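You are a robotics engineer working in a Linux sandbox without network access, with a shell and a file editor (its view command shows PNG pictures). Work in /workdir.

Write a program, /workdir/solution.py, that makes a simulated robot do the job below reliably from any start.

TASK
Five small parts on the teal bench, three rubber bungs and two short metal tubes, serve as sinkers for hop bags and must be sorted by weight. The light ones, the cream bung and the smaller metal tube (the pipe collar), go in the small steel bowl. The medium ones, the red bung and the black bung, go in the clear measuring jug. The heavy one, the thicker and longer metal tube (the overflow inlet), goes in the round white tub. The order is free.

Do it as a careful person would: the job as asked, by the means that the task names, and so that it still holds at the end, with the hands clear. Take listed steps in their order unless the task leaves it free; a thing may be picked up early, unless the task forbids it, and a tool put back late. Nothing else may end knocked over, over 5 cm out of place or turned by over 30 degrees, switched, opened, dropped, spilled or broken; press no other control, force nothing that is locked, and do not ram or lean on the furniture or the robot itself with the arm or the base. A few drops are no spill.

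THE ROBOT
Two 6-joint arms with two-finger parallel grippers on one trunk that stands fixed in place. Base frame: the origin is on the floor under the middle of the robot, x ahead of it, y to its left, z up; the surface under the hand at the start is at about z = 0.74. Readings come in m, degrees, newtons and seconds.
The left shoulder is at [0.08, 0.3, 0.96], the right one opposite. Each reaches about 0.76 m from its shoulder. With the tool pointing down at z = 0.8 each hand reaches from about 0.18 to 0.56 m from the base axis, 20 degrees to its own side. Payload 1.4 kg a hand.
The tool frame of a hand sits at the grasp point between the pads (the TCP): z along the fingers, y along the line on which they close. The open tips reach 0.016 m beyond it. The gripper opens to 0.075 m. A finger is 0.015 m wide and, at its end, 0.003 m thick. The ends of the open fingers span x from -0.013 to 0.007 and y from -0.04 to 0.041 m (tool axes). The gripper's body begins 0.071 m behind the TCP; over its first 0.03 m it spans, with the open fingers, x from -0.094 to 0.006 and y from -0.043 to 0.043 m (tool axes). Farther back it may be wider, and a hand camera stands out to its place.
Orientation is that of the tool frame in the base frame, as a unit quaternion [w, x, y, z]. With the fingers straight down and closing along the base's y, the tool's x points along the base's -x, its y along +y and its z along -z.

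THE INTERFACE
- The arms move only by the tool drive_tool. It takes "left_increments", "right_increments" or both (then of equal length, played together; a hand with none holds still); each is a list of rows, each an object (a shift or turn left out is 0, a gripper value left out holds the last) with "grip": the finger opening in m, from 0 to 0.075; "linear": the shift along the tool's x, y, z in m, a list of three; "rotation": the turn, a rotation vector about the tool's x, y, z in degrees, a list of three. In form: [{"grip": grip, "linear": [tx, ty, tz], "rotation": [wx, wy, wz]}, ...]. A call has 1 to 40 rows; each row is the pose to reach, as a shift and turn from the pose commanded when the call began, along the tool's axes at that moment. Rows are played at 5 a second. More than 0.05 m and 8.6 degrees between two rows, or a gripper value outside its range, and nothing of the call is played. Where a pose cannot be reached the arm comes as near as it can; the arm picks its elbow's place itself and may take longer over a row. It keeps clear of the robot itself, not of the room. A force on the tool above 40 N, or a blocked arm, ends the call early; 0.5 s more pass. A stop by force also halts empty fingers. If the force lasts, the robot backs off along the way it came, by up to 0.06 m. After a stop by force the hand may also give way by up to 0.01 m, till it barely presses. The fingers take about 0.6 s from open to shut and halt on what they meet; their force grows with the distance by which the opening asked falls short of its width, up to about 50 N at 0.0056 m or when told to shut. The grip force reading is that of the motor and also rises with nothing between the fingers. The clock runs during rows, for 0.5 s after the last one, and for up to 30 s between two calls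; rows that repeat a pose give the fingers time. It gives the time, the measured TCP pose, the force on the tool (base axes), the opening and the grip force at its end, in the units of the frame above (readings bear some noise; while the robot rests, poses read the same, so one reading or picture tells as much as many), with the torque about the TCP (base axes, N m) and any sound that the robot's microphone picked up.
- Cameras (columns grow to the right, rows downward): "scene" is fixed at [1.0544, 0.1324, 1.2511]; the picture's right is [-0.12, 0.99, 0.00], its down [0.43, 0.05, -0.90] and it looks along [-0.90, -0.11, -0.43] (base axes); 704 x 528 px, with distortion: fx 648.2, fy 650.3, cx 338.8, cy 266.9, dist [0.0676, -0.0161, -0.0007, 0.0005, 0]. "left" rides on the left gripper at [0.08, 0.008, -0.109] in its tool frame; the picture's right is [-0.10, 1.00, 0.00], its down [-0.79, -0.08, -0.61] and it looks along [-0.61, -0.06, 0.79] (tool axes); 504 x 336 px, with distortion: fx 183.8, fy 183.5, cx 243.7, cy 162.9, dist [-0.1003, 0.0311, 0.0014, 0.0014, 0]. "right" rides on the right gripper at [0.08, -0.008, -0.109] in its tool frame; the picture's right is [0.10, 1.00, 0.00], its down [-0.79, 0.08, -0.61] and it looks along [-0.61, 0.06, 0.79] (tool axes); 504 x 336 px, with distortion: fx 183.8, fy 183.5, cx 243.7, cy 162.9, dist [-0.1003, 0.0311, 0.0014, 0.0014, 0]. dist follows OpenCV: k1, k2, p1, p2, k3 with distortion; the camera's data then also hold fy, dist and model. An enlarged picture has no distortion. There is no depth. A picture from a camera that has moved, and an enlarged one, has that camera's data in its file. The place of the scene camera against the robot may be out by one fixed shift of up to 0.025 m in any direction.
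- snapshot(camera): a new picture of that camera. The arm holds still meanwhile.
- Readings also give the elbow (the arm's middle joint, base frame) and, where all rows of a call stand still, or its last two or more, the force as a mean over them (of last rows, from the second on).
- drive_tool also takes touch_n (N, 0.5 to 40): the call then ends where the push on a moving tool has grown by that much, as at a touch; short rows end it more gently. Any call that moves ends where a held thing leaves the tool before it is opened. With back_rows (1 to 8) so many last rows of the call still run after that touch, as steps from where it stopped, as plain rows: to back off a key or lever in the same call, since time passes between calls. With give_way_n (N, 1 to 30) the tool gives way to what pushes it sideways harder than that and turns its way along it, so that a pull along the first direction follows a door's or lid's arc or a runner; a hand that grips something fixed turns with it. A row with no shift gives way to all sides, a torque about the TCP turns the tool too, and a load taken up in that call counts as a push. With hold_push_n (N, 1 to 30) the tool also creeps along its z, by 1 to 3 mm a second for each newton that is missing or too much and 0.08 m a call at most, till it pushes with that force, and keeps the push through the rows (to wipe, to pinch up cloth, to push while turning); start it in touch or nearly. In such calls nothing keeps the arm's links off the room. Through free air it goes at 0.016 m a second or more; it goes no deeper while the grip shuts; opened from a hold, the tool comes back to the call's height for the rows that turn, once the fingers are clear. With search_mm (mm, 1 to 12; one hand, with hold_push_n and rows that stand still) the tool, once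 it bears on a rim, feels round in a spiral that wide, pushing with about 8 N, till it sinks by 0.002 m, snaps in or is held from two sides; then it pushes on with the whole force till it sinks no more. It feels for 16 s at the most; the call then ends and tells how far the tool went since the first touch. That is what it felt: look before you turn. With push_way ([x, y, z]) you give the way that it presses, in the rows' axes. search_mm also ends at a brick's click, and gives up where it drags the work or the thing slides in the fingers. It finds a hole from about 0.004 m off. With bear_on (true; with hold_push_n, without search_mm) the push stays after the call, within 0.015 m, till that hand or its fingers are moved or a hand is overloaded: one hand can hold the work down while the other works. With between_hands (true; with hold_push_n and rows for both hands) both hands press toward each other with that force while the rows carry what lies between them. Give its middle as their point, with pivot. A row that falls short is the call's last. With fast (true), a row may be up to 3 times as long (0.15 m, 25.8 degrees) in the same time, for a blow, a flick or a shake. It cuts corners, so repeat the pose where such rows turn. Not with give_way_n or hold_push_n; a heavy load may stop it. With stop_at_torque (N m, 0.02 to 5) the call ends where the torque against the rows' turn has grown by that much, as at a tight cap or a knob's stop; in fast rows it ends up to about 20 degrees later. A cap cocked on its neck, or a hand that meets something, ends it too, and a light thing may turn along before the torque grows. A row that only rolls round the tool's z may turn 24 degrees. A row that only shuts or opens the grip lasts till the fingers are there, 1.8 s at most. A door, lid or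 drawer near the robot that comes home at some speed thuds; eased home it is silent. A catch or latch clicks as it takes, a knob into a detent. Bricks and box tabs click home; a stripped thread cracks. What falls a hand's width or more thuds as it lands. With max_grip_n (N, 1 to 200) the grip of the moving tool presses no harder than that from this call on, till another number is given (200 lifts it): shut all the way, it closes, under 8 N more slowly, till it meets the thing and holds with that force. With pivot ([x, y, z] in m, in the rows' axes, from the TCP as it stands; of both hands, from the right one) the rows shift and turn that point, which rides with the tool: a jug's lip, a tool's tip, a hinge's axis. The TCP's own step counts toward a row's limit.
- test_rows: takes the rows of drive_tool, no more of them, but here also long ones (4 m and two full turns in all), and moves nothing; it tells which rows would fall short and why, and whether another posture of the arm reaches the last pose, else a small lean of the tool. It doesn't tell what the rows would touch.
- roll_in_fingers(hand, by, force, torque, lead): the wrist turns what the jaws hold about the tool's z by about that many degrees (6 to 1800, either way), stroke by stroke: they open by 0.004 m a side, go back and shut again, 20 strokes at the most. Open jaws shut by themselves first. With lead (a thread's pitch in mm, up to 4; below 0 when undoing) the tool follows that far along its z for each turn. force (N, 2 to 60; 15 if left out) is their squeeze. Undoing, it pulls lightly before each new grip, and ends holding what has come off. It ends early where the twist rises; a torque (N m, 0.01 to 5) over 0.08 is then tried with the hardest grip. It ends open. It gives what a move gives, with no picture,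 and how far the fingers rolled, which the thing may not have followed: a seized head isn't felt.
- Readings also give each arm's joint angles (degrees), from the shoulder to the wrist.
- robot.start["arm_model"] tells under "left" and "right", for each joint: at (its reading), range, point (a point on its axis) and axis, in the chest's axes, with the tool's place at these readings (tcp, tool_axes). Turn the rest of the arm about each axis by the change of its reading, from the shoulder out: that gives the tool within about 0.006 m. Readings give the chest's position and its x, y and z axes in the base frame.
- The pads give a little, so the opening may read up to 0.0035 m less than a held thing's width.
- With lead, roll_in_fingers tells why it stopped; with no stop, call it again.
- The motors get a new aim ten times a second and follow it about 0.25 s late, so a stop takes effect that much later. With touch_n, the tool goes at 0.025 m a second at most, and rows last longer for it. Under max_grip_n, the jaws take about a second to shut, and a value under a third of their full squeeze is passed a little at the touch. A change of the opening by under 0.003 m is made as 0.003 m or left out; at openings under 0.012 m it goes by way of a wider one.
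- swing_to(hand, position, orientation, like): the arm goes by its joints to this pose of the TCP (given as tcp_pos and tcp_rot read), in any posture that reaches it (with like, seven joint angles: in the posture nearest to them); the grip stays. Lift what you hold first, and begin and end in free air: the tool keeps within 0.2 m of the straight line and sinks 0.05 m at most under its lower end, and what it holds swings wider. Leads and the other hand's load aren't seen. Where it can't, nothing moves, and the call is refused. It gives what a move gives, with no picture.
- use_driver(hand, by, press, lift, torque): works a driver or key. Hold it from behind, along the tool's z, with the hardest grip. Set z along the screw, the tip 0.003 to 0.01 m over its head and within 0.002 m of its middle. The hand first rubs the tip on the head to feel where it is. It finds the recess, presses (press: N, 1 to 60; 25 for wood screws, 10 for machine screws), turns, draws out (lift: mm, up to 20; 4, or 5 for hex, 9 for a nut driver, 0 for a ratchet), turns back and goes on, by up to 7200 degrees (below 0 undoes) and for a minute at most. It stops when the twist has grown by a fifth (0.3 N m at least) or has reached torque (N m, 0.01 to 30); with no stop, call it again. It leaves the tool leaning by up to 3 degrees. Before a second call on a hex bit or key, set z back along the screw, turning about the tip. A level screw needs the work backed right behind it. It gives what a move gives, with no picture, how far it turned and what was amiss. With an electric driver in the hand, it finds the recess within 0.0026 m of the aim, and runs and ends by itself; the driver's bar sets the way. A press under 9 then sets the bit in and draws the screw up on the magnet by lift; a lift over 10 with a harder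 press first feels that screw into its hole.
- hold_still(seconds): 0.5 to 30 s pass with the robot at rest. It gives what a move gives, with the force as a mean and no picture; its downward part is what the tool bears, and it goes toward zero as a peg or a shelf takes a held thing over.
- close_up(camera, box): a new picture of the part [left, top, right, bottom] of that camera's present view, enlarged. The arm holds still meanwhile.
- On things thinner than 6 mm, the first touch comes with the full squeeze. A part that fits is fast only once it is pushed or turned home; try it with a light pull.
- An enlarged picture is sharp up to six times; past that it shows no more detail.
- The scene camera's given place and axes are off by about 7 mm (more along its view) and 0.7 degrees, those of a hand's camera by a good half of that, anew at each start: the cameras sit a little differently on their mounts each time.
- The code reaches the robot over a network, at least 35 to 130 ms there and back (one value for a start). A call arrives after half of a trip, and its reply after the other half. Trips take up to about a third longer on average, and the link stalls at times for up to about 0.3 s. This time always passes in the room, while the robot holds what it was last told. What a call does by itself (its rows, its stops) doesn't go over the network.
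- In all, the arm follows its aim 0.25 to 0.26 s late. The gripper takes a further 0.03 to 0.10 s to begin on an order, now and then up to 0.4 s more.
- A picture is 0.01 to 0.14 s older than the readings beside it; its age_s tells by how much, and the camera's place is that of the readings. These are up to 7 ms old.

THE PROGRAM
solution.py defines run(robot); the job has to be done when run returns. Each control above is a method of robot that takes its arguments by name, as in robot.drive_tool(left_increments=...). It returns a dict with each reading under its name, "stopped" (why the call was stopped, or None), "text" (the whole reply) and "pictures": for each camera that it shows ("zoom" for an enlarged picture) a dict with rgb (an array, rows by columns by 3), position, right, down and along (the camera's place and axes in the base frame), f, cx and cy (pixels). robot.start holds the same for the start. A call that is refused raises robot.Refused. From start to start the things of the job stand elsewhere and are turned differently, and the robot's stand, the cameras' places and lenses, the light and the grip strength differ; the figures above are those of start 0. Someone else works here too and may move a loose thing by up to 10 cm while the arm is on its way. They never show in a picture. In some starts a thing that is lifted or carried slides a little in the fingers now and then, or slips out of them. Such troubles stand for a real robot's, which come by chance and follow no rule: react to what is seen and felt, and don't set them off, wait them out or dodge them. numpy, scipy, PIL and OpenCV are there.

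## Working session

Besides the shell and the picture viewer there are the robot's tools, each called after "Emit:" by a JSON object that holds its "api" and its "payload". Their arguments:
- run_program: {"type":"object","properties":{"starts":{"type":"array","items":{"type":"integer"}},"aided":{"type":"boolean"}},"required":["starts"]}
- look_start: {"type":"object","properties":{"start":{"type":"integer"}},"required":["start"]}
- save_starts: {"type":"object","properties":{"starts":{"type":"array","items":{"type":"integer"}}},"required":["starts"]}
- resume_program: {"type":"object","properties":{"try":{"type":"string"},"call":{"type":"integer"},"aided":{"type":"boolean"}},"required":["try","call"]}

Start 0 reads:
clock: 0.0
left_tcp_pos: [0.3988, 0.2971, 0.8852]
left_tcp_rot: [0.004, 0.005, 1.0, -0.004]
left_force: [0.2, 0.2, -0.3]
left_moment: [0.02, -0.02, 0.0]
left_gripper_width: 0.0751
left_gripper_force: 0.0
left_joint angles: [0.3, 26.7, 0.0, 93.2, 59.6, 89.5, -0.3]
left_elbow: [0.198, 0.2989, 1.1961]
right_tcp_pos: [0.3971, -0.2971, 0.8841]
right_tcp_rot: [0.0, -0.006, 1.0, 0.003]
right_force: [-1.4, -0.2, -0.1]
right_moment: [0.02, 0.02, -0.02]
right_gripper_width: 0.0751
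right_gripper_force: 0.0
right_joint angles: [0.3, 26.9, 0.0, 93.3, 59.9, 89.6, -0.3]
right_elbow: [0.199, -0.2989, 1.196]
chest position: [-0.0, -0.0001, 0.96]
chest axes: [[1.0, 0.0, 0.0], [0.0, 1.0, 0.0], [0.0, 0.0, 1.0]]
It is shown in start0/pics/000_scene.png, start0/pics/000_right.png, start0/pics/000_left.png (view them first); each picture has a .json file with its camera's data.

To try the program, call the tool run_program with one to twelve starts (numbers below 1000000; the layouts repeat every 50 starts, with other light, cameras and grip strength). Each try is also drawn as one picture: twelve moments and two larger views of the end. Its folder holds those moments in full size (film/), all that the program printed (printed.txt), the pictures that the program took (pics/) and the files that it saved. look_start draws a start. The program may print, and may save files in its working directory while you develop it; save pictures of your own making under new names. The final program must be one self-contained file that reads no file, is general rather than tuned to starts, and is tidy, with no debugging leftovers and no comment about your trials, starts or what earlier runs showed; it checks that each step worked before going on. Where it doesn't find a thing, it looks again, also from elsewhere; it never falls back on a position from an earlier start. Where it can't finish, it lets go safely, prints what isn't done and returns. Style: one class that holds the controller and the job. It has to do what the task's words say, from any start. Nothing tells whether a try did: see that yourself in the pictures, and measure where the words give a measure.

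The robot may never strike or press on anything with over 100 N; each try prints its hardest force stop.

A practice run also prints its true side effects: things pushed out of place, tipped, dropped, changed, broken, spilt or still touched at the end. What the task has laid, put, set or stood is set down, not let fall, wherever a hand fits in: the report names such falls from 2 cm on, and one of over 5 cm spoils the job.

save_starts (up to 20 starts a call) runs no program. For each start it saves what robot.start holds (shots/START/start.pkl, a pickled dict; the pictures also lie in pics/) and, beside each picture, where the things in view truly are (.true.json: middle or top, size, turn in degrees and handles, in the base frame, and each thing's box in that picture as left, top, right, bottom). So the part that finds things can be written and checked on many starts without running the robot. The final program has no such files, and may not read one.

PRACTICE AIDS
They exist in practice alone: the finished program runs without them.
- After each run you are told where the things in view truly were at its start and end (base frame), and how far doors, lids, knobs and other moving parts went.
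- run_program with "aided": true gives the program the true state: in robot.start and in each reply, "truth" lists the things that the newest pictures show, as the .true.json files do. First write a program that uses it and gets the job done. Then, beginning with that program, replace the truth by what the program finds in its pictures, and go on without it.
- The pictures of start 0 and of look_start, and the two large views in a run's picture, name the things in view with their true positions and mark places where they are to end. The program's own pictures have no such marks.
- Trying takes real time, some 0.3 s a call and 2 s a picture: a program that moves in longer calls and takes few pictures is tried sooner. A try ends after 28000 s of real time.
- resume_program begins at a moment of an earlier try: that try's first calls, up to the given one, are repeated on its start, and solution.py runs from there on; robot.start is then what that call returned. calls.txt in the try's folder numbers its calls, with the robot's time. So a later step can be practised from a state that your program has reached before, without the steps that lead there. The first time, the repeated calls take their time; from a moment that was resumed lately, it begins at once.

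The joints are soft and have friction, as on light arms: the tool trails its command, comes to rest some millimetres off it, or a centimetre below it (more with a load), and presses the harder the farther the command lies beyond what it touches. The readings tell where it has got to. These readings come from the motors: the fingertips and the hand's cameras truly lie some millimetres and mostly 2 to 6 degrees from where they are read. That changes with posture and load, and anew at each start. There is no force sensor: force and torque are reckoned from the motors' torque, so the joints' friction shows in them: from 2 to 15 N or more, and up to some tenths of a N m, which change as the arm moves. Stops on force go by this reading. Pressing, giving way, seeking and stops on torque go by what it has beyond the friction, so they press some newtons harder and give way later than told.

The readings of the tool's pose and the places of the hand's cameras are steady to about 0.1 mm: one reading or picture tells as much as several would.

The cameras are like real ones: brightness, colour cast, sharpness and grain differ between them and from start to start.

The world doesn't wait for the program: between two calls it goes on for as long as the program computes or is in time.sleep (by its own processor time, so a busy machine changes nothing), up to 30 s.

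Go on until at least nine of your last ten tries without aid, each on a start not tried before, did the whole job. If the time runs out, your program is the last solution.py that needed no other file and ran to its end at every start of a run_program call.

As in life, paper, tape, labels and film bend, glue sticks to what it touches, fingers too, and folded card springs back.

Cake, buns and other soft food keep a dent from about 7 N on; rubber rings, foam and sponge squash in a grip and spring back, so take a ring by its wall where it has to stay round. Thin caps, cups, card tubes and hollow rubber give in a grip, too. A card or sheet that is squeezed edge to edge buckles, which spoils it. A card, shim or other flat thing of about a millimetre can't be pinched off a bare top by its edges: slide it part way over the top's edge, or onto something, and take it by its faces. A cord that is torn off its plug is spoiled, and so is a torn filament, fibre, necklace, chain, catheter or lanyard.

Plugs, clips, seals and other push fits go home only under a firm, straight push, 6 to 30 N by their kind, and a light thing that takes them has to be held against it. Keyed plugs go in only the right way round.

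```bash
cd /workdir; ls -laR . | head -50; cat start0/pics/*.json; nproc; python3 -c "import cv2, scipy, numpy; print(cv2.__version__, scipy.__version__, numpy.__version__)"; pip list 2>/dev/null
```

```text
.:
total 16
drwxr-xr-x  4 agent agent 4096 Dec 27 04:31 .
drwxr-xr-x 22 root  root  4096 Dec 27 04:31 ..
drwxr-xr-x  2 agent agent 4096 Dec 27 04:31 pics
drwxr-xr-x  3 agent agent 4096 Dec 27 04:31 start0

./pics:
total 8
drwxr-xr-x 2 agent agent 4096 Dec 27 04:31 .
drwxr-xr-x 4 agent agent 4096 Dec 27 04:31 ..

./start0:
total 12
drwxr-xr-x 3 agent agent 4096 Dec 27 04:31 .
drwxr-xr-x 4 agent agent 4096 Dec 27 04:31 ..
drwxr-xr-x 2 agent agent 4096 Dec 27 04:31 pics

./start0/pics:
total 972
drwxr-xr-x 2 agent agent   4096 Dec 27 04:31 .
drwxr-xr-x 3 agent agent   4096 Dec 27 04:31 ..
-rw-r--r-- 1 agent agent    277 Jan  1  1970 000_left.json
-rw-r--r-- 1 agent agent 244871 Jan  1  1970 000_left.png
-rw-r--r-- 1 agent agent    275 Jan  1  1970 000_right.json
-rw-r--r-- 1 agent agent 230865 Jan  1  1970 000_right.png
-rw-r--r-- 1 agent agent    274 Jan  1  1970 000_scene.json
-rw-r--r-- 1 agent agent 492313 Jan  1  1970 000_scene.png
{"position": [0.3177, 0.3066, 0.9943], "right": [0.1079, 0.9942, -0.0066], "down": [0.7812, -0.0807, 0.6191], "along": [0.615, -0.0719, -0.7853], "f": 183.8, "cx": 243.7, "cy": 162.9, "fy": 183.5, "dist": [-0.1003, 0.0311, 0.0014, 0.0014, 0], "model": "radial", "age_s": 0.021}{"position": [0.3165, -0.3069, 0.9926], "right": [-0.1083, 0.994, 0.0085], "down": [0.7862, 0.0804, 0.6128], "along": [0.6085, 0.073, -0.7901], "f": 183.8, "cx": 243.7, "cy": 162.9, "fy": 183.5, "dist": [-0.1003, 0.0311, 0.0014, 0.0014, 0], "model": "radial", "age_s": 0.024}{"position": [1.0544, 0.1324, 1.2511], "right": [-0.1176, 0.9931, 0.0], "down": [0.427, 0.0506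, -0.9028], "along": [-0.8966, -0.1062, -0.43], "f": 648.2, "cx": 338.8, "cy": 266.9, "fy": 650.3, "dist": [0.0676, -0.0161, -0.0007, 0.0005, 0], "model": "radial", "age_s": 0.099}2
4.12.0 1.16.1 2.3.5
```

View /workdir/start0/pics/000_scene.png

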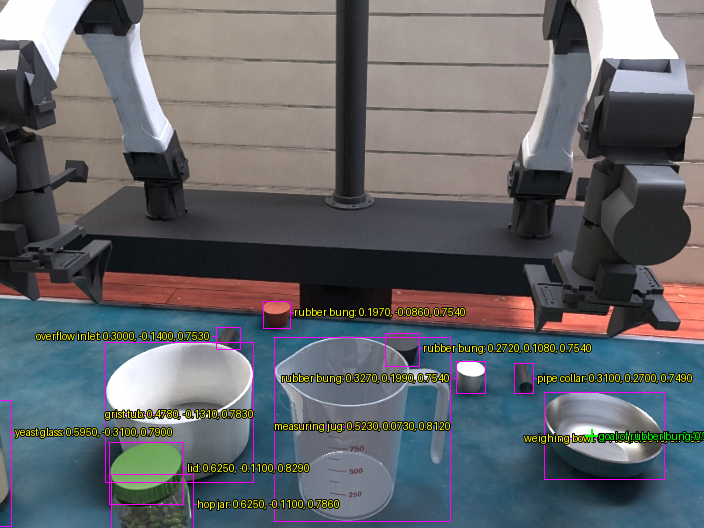

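View /workdir/start0/pics/000_left.png

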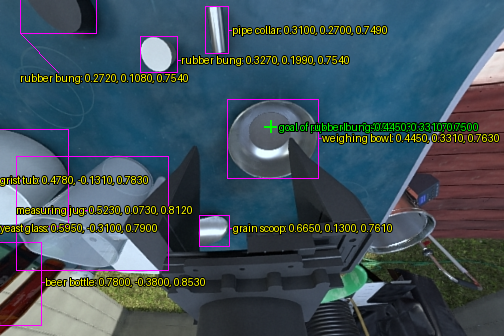

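View /workdir/start0/pics/000_right.png

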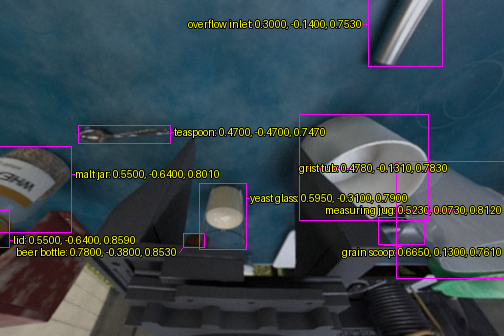

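Emit:
{"api": "save_starts", "payload": {"starts": [0,1,2,3,4,5,6,7,8,9,10,11,12,13,14,15,16,17,18,19]}}

```text
shots/0: start.pkl, pics/000_scene.true.json, pics/000_right.true.json, pics/000_left.true.json
shots/1: start.pkl, pics/000_scene.true.json, pics/000_right.true.json, pics/000_left.true.json
shots/2: start.pkl, pics/000_scene.true.json, pics/000_right.true.json, pics/000_left.true.json
shots/3: start.pkl, pics/000_scene.true.json, pics/000_right.true.json, pics/000_left.true.json
shots/4: start.pkl, pics/000_scene.true.json, pics/000_right.true.json, pics/000_left.true.json
shots/5: start.pkl, pics/000_scene.true.json, pics/000_right.true.json, pics/000_left.true.json
shots/6: start.pkl, pics/000_scene.true.json, pics/000_right.true.json, pics/000_left.true.json
shots/7: start.pkl, pics/000_scene.true.json, pics/000_right.true.json, pics/000_left.true.json
shots/8: start.pkl, pics/000_scene.true.json, pics/000_right.true.json, pics/000_left.true.json
shots/9: start.pkl, pics/000_scene.true.json, pics/000_right.true.json, pics/000_left.true.json
shots/10: start.pkl, pics/000_scene.true.json, pics/000_right.true.json, pics/000_left.true.json
shots/11: start.pkl, pics/000_scene.true.json, pics/000_right.true.json, pics/000_left.true.json
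shots/12: start.pkl, pics/000_scene.true.json, pics/000_right.true.json, pics/000_left.true.json
shots/13: start.pkl, pics/000_scene.true.json, pics/000_right.true.json, pics/000_left.true.json
shots/14: start.pkl, pics/000_scene.true.json, pics/000_right.true.json, pics/000_left.true.json
shots/15: start.pkl, pics/000_scene.true.json, pics/000_right.true.json, pics/000_left.true.json
shots/16: start.pkl, pics/000_scene.true.json, pics/000_right.true.json, pics/000_left.true.json
shots/17: start.pkl, pics/000_scene.true.json, pics/000_right.true.json, pics/000_left.true.json
shots/18: start.pkl, pics/000_scene.true.json, pics/000_right.true.json, pics/000_left.true.json
shots/19: start.pkl, pics/000_scene.true.json, pics/000_right.true.json, pics/000_left.true.json
```

```bash
cd /workdir; ls -R shots/0; cat shots/0/pics/000_scene.true.json; echo; python3 -c "
import pickle,pprint
s=pickle.load(open('shots/0/start.pkl','rb'))
for k,v in s.items():
    if k=='pictures':
        for c,p in v.items():
            print(c,{a:(b if a!='rgb' else b.shape) for a,b in p.items()})
    else: print(k,v)
"
```

```text
shots/0:
pics
start.pkl

shots/0/pics:
000_left.json
000_left.png
000_left.true.json
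000_right.json
000_right.png
000_right.true.json
000_scene.json
000_scene.png
000_scene.true.json
{"time_s": 0.0, "things": [{"name": "pipe collar", "centre": [0.31, 0.27, 0.749], "size": [0.018, 0.017, 0.045], "yaw": -90.0, "tilt": 90, "foot_top_z": [0.736, 0.761], "box": [514, 363, 533, 393]}, {"name": "weighing bowl", "centre": [0.445, 0.331, 0.763], "size": [0.12, 0.117, 0.046], "yaw": -166.0, "tilt": 0, "foot_top_z": [0.74, 0.786], "box": [544, 392, 664, 479]}, {"name": "rubber bung", "centre": [0.327, 0.199, 0.754], "size": [0.036, 0.036, 0.028], "yaw": 122.0, "tilt": 0, "foot_top_z": [0.74, 0.768], "box": [456, 361, 485, 393]}, {"name": "rubber bung", "centre": [0.197, -0.086, 0.754], "size": [0.042, 0.042, 0.028], "yaw": -31.0, "tilt": 0, "foot_top_z": [0.74, 0.768], "box": [263, 301, 290, 328]}, {"name": "measuring jug", "centre": [0.523, 0.073, 0.812], "size": [0.173, 0.12, 0.145], "yaw": 100.0, "tilt": 0, "foot_top_z": [0.74, 0.885], "handles": [[0.509, 0.153, 0.82]], "box": [274, 337, 450, 521]}, {"name": "rubber bung", "centre": [0.272, 0.108, 0.754], "size": [0.048, 0.048, 0.028], "yaw": 48.0, "tilt": 0, "foot_top_z": [0.74, 0.768], "box": [385, 333, 419, 366]}, {"name": "overflow inlet", "centre": [0.3, -0.14, 0.753], "size": [0.027, 0.026, 0.075], "yaw": -90.0, "tilt": 90, "foot_top_z": [0.735, 0.771], "box": [216, 327, 240, 349]}, {"name": "grist tub", "centre": [0.478, -0.131, 0.783], "size": [0.156, 0.152, 0.085], "yaw": -169.0, "tilt": 0, "foot_top_z": [0.74, 0.825], "box": [105, 342, 253, 482]}, {"name": "yeast glass", "centre": [0.595, -0.31, 0.79], "size": [0.072, 0.07, 0.1], "yaw": -90.0, "tilt": 0, "foot_top_z": [0.74, 0.84], "box": [-30, 400, 11, 526]}, {"name": "teaspoon", "centre": [0.47, -0.47, 0.747], "size": [0.14, 0.029, 0.014], "yaw": -85.0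, "tilt": 0, "foot_top_z": [0.74, 0.754], "handles": [[0.468, -0.451, 0.747]]}, {"name": "lid", "centre": [0.625, -0.11, 0.829], "size": [0.061, 0.06, 0.015], "yaw": -83.0, "tilt": 0, "foot_top_z": [0.821, 0.836], "box": [109, 442, 183, 504]}, {"name": "hop jar", "centre": [0.625, -0.11, 0.786], "size": [0.066, 0.066, 0.093], "yaw": -83.0, "tilt": 0, "foot_top_z": [0.74, 0.833], "box": [111, 474, 193, 540]}, {"name": "grain scoop", "centre": [0.665, 0.13, 0.761], "size": [0.219, 0.075, 0.041], "yaw": -87.0, "tilt": 0, "foot_top_z": [0.74, 0.781], "handles": [[0.67, 0.065, 0.765]]}, {"name": "lid", "centre": [0.55, -0.64, 0.859], "size": [0.08, 0.079, 0.015], "yaw": -102.0, "tilt": 0, "foot_top_z": [0.851, 0.866]}, {"name": "malt jar", "centre": [0.55, -0.64, 0.801], "size": [0.086, 0.086, 0.123], "yaw": -102.0, "tilt": 0, "foot_top_z": [0.74, 0.863]}, {"name": "beer bottle", "centre": [0.78, -0.38, 0.853], "size": [0.061, 0.061, 0.226], "yaw": -67.0, "tilt": 0, "foot_top_z": [0.74, 0.966]}]}
stopped None
text clock: 0.0
left_tcp_pos: [0.3988, 0.2971, 0.8852]
left_tcp_rot: [0.004, 0.005, 1.0, -0.004]
left_force: [0.2, 0.2, -0.3]
left_moment: [0.02, -0.02, 0.0]
left_gripper_width: 0.0751
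left_gripper_force: 0.0
left_joint angles: [0.3, 26.7, 0.0, 93.2, 59.6, 89.5, -0.3]
left_elbow: [0.198, 0.2989, 1.1961]
right_tcp_pos: [0.3971, -0.2971, 0.8841]
right_tcp_rot: [0.0, -0.006, 1.0, 0.003]
right_force: [-1.4, -0.2, -0.1]
right_moment: [0.02, 0.02, -0.02]
right_gripper_width: 0.0751
right_gripper_force: 0.0
right_joint angles: [0.3, 26.9, 0.0, 93.3, 59.9, 89.6, -0.3]
right_elbow: [0.199, -0.2989, 1.196]
chest position: [-0.0, -0.0001, 0.96]
chest axes: [[1.0, 0.0, 0.0], [0.0, 1.0, 0.0], [0.0, 0.0, 1.0]]
clock 0.0
left_tcp_pos [0.3988, 0.2971, 0.8852]
left_tcp_rot [0.004, 0.005, 1.0, -0.004]
left_force [0.2, 0.2, -0.3]
left_moment [0.02, -0.02, 0.0]
left_gripper_width 0.0751
left_gripper_force 0.0
left_joint angles [0.3, 26.7, 0.0, 93.2, 59.6, 89.5, -0.3]
left_elbow [0.198, 0.2989, 1.1961]
right_tcp_pos [0.3971, -0.2971, 0.8841]
right_tcp_rot [0.0, -0.006, 1.0, 0.003]
right_force [-1.4, -0.2, -0.1]
right_moment [0.02, 0.02, -0.02]
right_gripper_width 0.0751
right_gripper_force 0.0
right_joint angles [0.3, 26.9, 0.0, 93.3, 59.9, 89.6, -0.3]
right_elbow [0.199, -0.2989, 1.196]
chest position [-0.0, -0.0001, 0.96]
chest axes [[1.0, 0.0, 0.0], [0.0, 1.0, 0.0], [0.0, 0.0, 1.0]]
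scene {'position': array([1.0544, 0.1324, 1.2511]), 'right': array([-0.1176,  0.9931,  0.    ]), 'down': array([ 0.427 ,  0.0506, -0.9028]), 'along': array([-0.8966, -0.1062, -0.43  ]), 'f': 648.2, 'cx': 338.8, 'cy': 266.9, 'fy': 650.3, 'dist': array([ 0.0676, -0.0161, -0.0007,  0.0005,  0.    ]), 'model': 'radial', 'age_s': 0.099, 'rgb': (528, 704, 3)}
right {'position': array([ 0.3165, -0.3069,  0.9926]), 'right': array([-0.1083,  0.994 ,  0.0085]), 'down': array([0.7862, 0.0804, 0.6128]), 'along': array([ 0.6085,  0.073 , -0.7901]), 'f': 183.8, 'cx': 243.7, 'cy': 162.9, 'fy': 183.5, 'dist': array([-0.1003,  0.0311,  0.0014,  0.0014,  0.    ]), 'model': 'radial', 'age_s': 0.024, 'rgb': (336, 504, 3)}
left {'position': array([0.3177, 0.3066, 0.9943]), 'right': array([ 0.1079,  0.9942, -0.0066]), 'down': array([ 0.7812, -0.0807,  0.6191]), 'along': array([ 0.615 , -0.0719, -0.7853]), 'f': 183.8, 'cx': 243.7, 'cy': 162.9, 'fy': 183.5, 'dist': array([-0.1003,  0.0311,  0.0014,  0.0014,  0.    ]), 'model': 'radial', 'age_s': 0.021, 'rgb': (336, 504, 3)}
arm_model {'left': {'at': [0.26, 26.66, 0.0, 93.23, 59.64, 89.53, -0.31], 'range': [[-148.0, 173.0], [-88.0, 118.0], [0.0, 0.0], [2.0, 175.0], [-88.0, 88.0], [2.0, 178.0], [-118.0, 118.0]], 'point': [[0.06, 0.3, -0.0409], [0.08, 0.2999, 0.0], [0.08, 0.2999, 0.0], [0.1985, 0.2993, 0.2359], [0.4408, 0.2982, 0.1658], [0.4809, 0.2981, 0.0922], [0.4417, 0.298, 0.0565]], 'axis': [[0.0, 0.0, -1.0], [0.0046, 1.0, 0.0], [0.0, 0.0, 0.0], [0.0046, 1.0, 0.0], [0.0046, 1.0, 0.0], [1.0, -0.0046, 0.0082], [-0.0081, 0.0082, 0.9999]], 'slides': [False, False, False, False, False, False, False], 'tcp': [0.3987, 0.2973, -0.0748], 'tool_axes': [[-0.9999, 0.0101, -0.0082], [0.0101, 0.9999, -0.0081], [0.0081, -0.0082, -0.9999]]}, 'right': {'at':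 [0.33, 26.86, 0.0, 93.25, 59.9, 89.57, -0.32], 'range': [[-148.0, 173.0], [-88.0, 118.0], [0.0, 0.0], [2.0, 175.0], [-88.0, 88.0], [2.0, 178.0], [-118.0, 118.0]], 'point': [[0.06, -0.3, -0.0409], [0.08, -0.2999, 0.0], [0.08, -0.2999, 0.0], [0.1993, -0.2992, 0.2355], [0.4413, -0.2978, 0.1645], [0.4808, -0.2976, 0.0905], [0.4413, -0.2975, 0.0552]], 'axis': [[0.0, 0.0, 1.0], [-0.0058, 1.0, 0.0], [0.0, 0.0, 0.0], [-0.0058, 1.0, 0.0], [-0.0058, 1.0, 0.0], [-1.0, -0.0058, 0.0001], [-0.0001, 0.0075, -1.0]], 'slides': [False, False, False, False, False, False, False], 'tcp': [0.3973, -0.297, -0.0758], 'tool_axes': [[-0.9999, -0.0114, 0.0001], [-0.0114, 0.9999, 0.0075], [-0.0001, 0.0075, -1.0]]}}
```

Emit:
{"api": "save_starts", "payload": {"starts": [20,21,22,23,24,25,26,27,28,29]}}

```text
shots/20: start.pkl, pics/000_scene.true.json, pics/000_right.true.json, pics/000_left.true.json
shots/21: start.pkl, pics/000_scene.true.json, pics/000_right.true.json, pics/000_left.true.json
shots/22: start.pkl, pics/000_scene.true.json, pics/000_right.true.json, pics/000_left.true.json
shots/23: start.pkl, pics/000_scene.true.json, pics/000_right.true.json, pics/000_left.true.json
shots/24: start.pkl, pics/000_scene.true.json, pics/000_right.true.json, pics/000_left.true.json
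shots/25: start.pkl, pics/000_scene.true.json, pics/000_right.true.json, pics/000_left.true.json
shots/26: start.pkl, pics/000_scene.true.json, pics/000_right.true.json, pics/000_left.true.json
shots/27: start.pkl, pics/000_scene.true.json, pics/000_right.true.json, pics/000_left.true.json
shots/28: start.pkl, pics/000_scene.true.json, pics/000_right.true.json, pics/000_left.true.json
shots/29: start.pkl, pics/000_scene.true.json, pics/000_right.true.json, pics/000_left.true.json
```

```bash
cd /workdir; mkdir -p dev; cat > dev/montage.py <<'E'
import sys,cv2,numpy as np
def mont(files,out,cols,scale=1.0):
    ims=[cv2.imread(f) if isinstance(f,str) else f for f in files]
    ims=[cv2.resize(i,None,fx=scale,fy=scale,interpolation=cv2.INTER_AREA if scale<1 else cv2.INTER_CUBIC) for i in ims]
    h=max(i.shape[0] for i in ims);w=max(i.shape[1] for i in ims)
    rows=(len(ims)+cols-1)//cols
    M=np.zeros((rows*h,cols*w,3),np.uint8)
    for k,i in enumerate(ims):
        M[k//cols*h:k//cols*h+i.shape[0],k%cols*w:k%cols*w+i.shape[1]]=i
    cv2.imwrite(out,M)
E
cd dev; python3 -c "
from montage import *
mont([f'../shots/{i}/pics/000_scene.png' for i in range(0,9)],'m0.png',3,0.9)
mont([f'../shots/{i}/pics/000_scene.png' for i in range(9,18)],'m1.png',3,0.9)
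"
```

```text
(no output)
```

View /workdir/dev/m0.png

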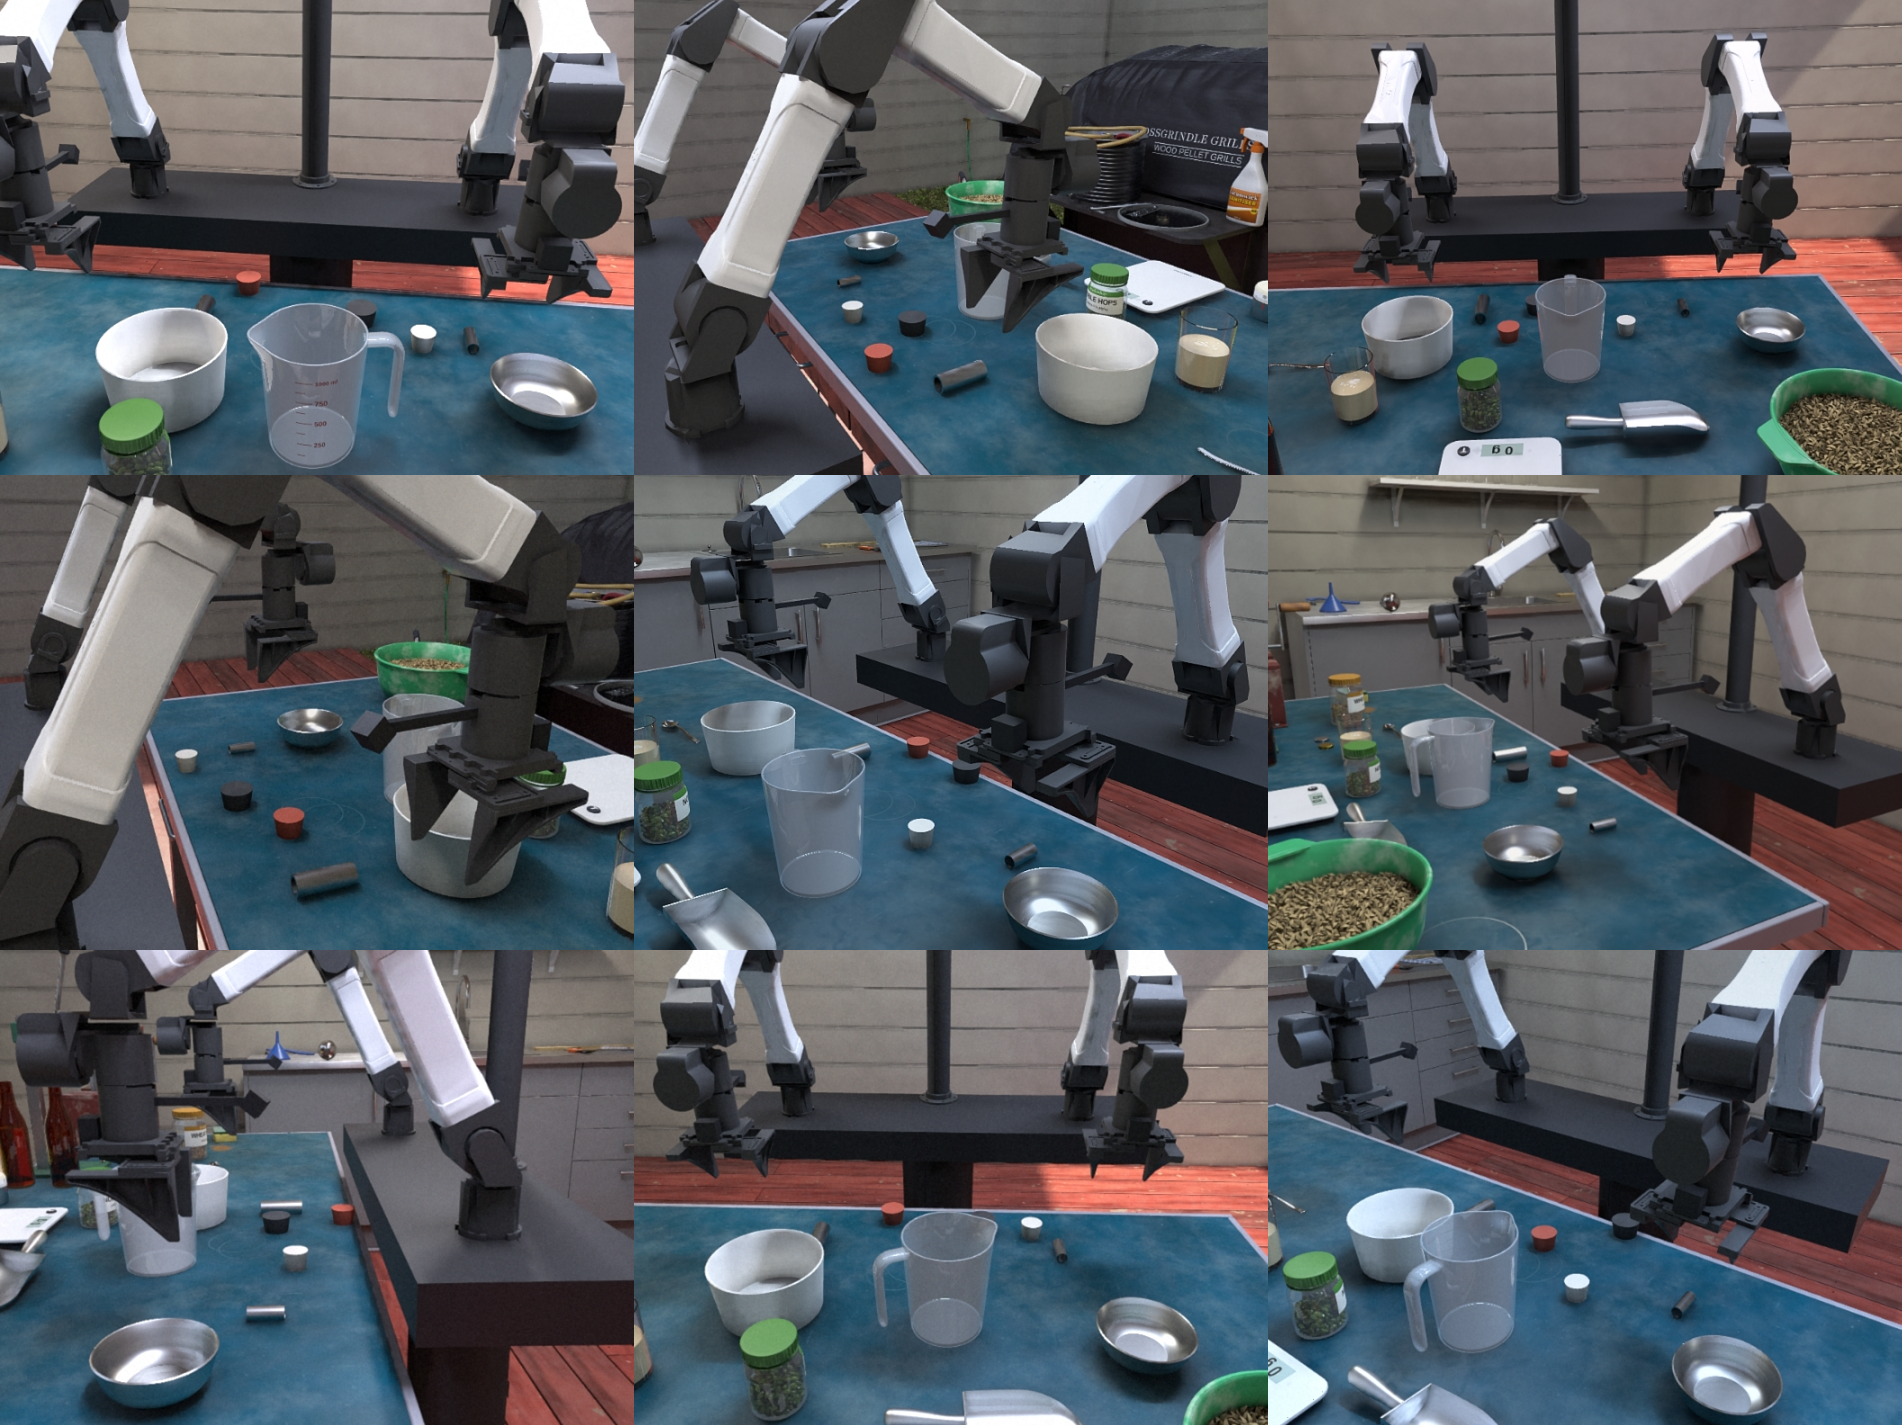

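View /workdir/dev/m1.png

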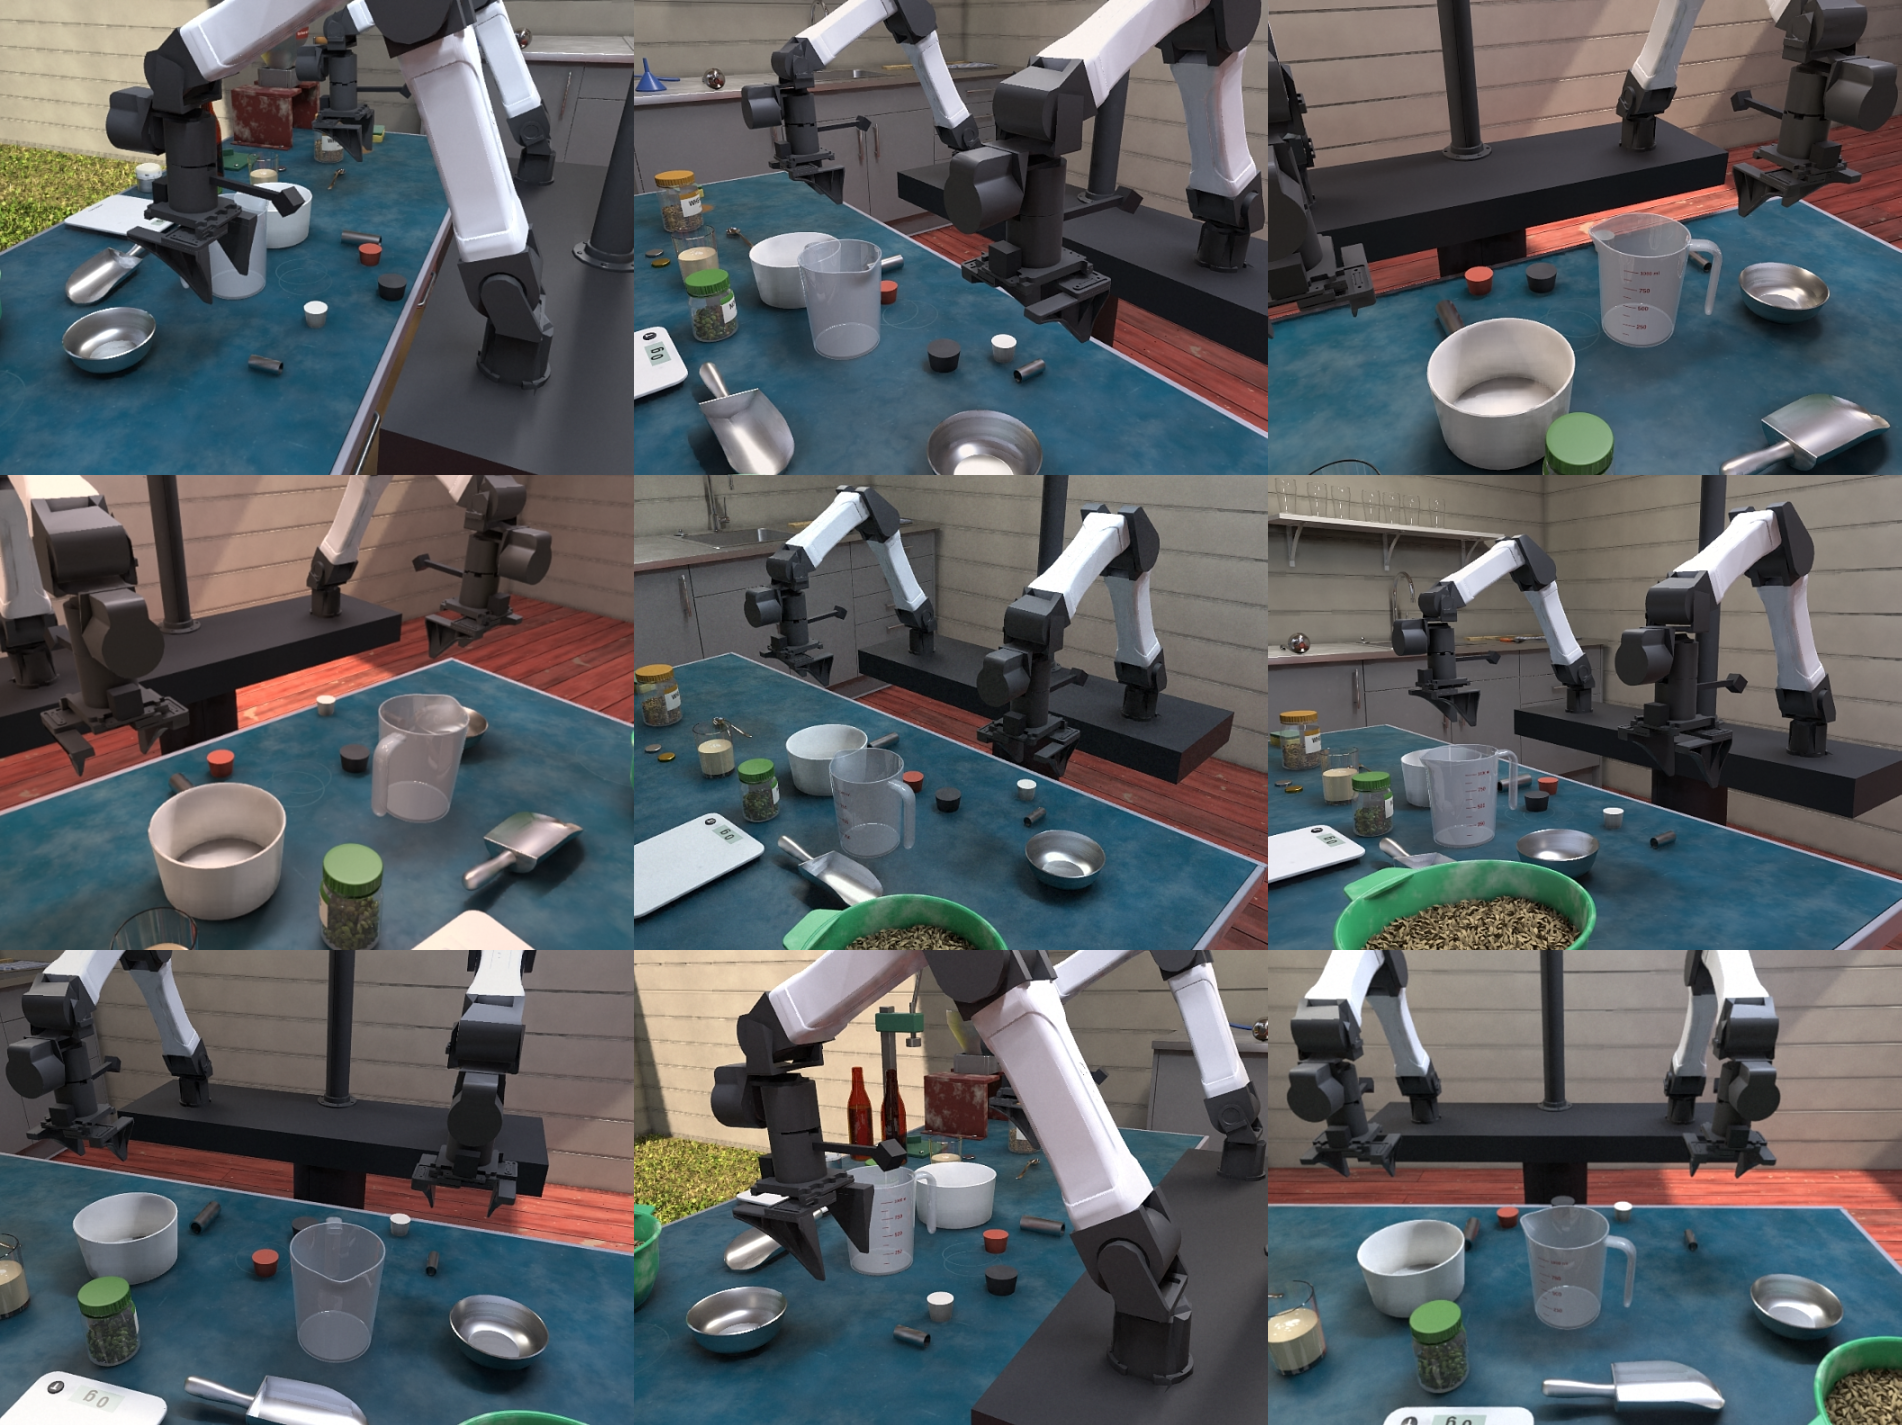

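```bash
cd /workdir; cat > dev/tab.py <<'E'
import json,pickle,collections,numpy as np
T={}
for i in range(30):
    d={}
    for c in ['scene','left','right']:
        for t in json.load(open(f'shots/{i}/pics/000_{c}.true.json'))['things']:
            n=t['name']
            if n=='rubber bung': n='bung%d'%round(t['size'][0]*1000)
            if n in('lid','beer bottle','crown cap'): n+='%.1f'%t['centre'][1]
            d[n]=t
    T[i]=d
names=collections.Counter(n for d in T.values() for n in d)
for n in names:
    C=np.array([d[n]['centre'] for d in T.values() if n in d]);S=np.array([d[n]['size'] for d in T.values() if n in d]);Y=[d[n]['yaw'] for d in T.values() if n in d]
    print(n,names[n],C.min(0),C.max(0),S.min(0),S.max(0),min(Y),max(Y))
for i,d in T.items():
    s=pickle.load(open(f'shots/{i}/start.pkl','rb'))
    print(i,' '.join(f"{n[:6]}({d[n]['centre'][0]:.3f},{d[n]['centre'][1]:.3f},{d[n]['yaw']:.0f})" if n in d else n+'?' for n in ['bung36','bung42','bung48','pipe collar','overflow inlet','weighing bowl','measuring jug','grist tub']))
for i,d in T.items():
    s=pickle.load(open(f'shots/{i}/start.pkl','rb'))
    p=s['pictures']
    print(i,s['left_tcp_pos'],s['right_tcp_pos'],s['chest position'],p['scene']['position'],p['scene']['f'],p['left']['f'],p['left']['rgb'].shape,p['scene']['rgb'].shape)
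E
python3 dev/tab.py
```

```text
pipe collar 30 [0.31  0.17  0.749] [0.41  0.27  0.749] [0.018 0.017 0.045] [0.018 0.017 0.045] -90.0 -90.0
weighing bowl 30 [0.408 0.135 0.763] [0.638 0.407 0.763] [0.12  0.117 0.046] [0.12  0.117 0.046] -172.0 172.0
bung36 29 [0.234 0.018 0.754] [0.453 0.236 0.754] [0.036 0.036 0.028] [0.036 0.036 0.028] -170.0 169.0
bung42 30 [ 0.19  -0.233  0.754] [0.453 0.032 0.754] [0.042 0.042 0.028] [0.042 0.042 0.028] -176.0 177.0
measuring jug 30 [ 0.411 -0.077  0.812] [0.62  0.156 0.812] [0.173 0.12  0.145] [0.173 0.12  0.145] -162.0 180.0
bung48 30 [ 0.233 -0.122  0.754] [0.48  0.144 0.754] [0.048 0.048 0.028] [0.048 0.048 0.028] -171.0 159.0
overflow inlet 30 [ 0.3   -0.24   0.753] [ 0.4   -0.14   0.753] [0.027 0.026 0.075] [0.027 0.026 0.075] -90.0 -90.0
grist tub 30 [ 0.447 -0.372  0.783] [ 0.561 -0.114  0.783] [0.156 0.152 0.085] [0.156 0.152 0.085] -169.0 172.0
yeast glass 30 [ 0.595 -0.41   0.79 ] [ 0.695 -0.31   0.79 ] [0.072 0.07  0.1  ] [0.072 0.07  0.1  ] -90.0 -90.0
teaspoon 30 [ 0.47  -0.57   0.747] [ 0.57  -0.47   0.747] [0.14  0.029 0.014] [0.14  0.029 0.014] -85.0 -85.0
lid-0.1 12 [ 0.625 -0.11   0.829] [ 0.725 -0.11   0.829] [0.061 0.06  0.015] [0.061 0.06  0.015] -83.0 -83.0
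hop jar 29 [ 0.625 -0.21   0.786] [ 0.725 -0.11   0.786] [0.066 0.066 0.093] [0.066 0.066 0.093] -83.0 -83.0
grain scoop 27 [0.665 0.03  0.761] [0.765 0.13  0.761] [0.219 0.075 0.041] [0.219 0.075 0.041] -87.0 -87.0
lid-0.6 12 [ 0.55  -0.64   0.859] [ 0.65  -0.64   0.859] [0.08  0.079 0.015] [0.08  0.079 0.015] -102.0 -102.0
malt jar 9 [ 0.55  -0.69   0.801] [ 0.65  -0.64   0.801] [0.086 0.086 0.123] [0.086 0.086 0.123] -102.0 -102.0
beer bottle-0.4 4 [ 0.78  -0.43   0.853] [ 0.83  -0.38   0.853] [0.061 0.061 0.226] [0.061 0.061 0.226] -67.0 -67.0Traceback (most recent call last):
  File "/workdir/dev/tab.py", line 14, in <module>
    C=np.array([d[n]['centre'] for d in T.values() if n in d]);S=np.array([d[n]['size'] for d in T.values() if n in d]);Y=[d[n]['yaw'] for d in T.values() if n in d]
                                                                           ~~~~^^^^^^^^
KeyError: 'size'
```

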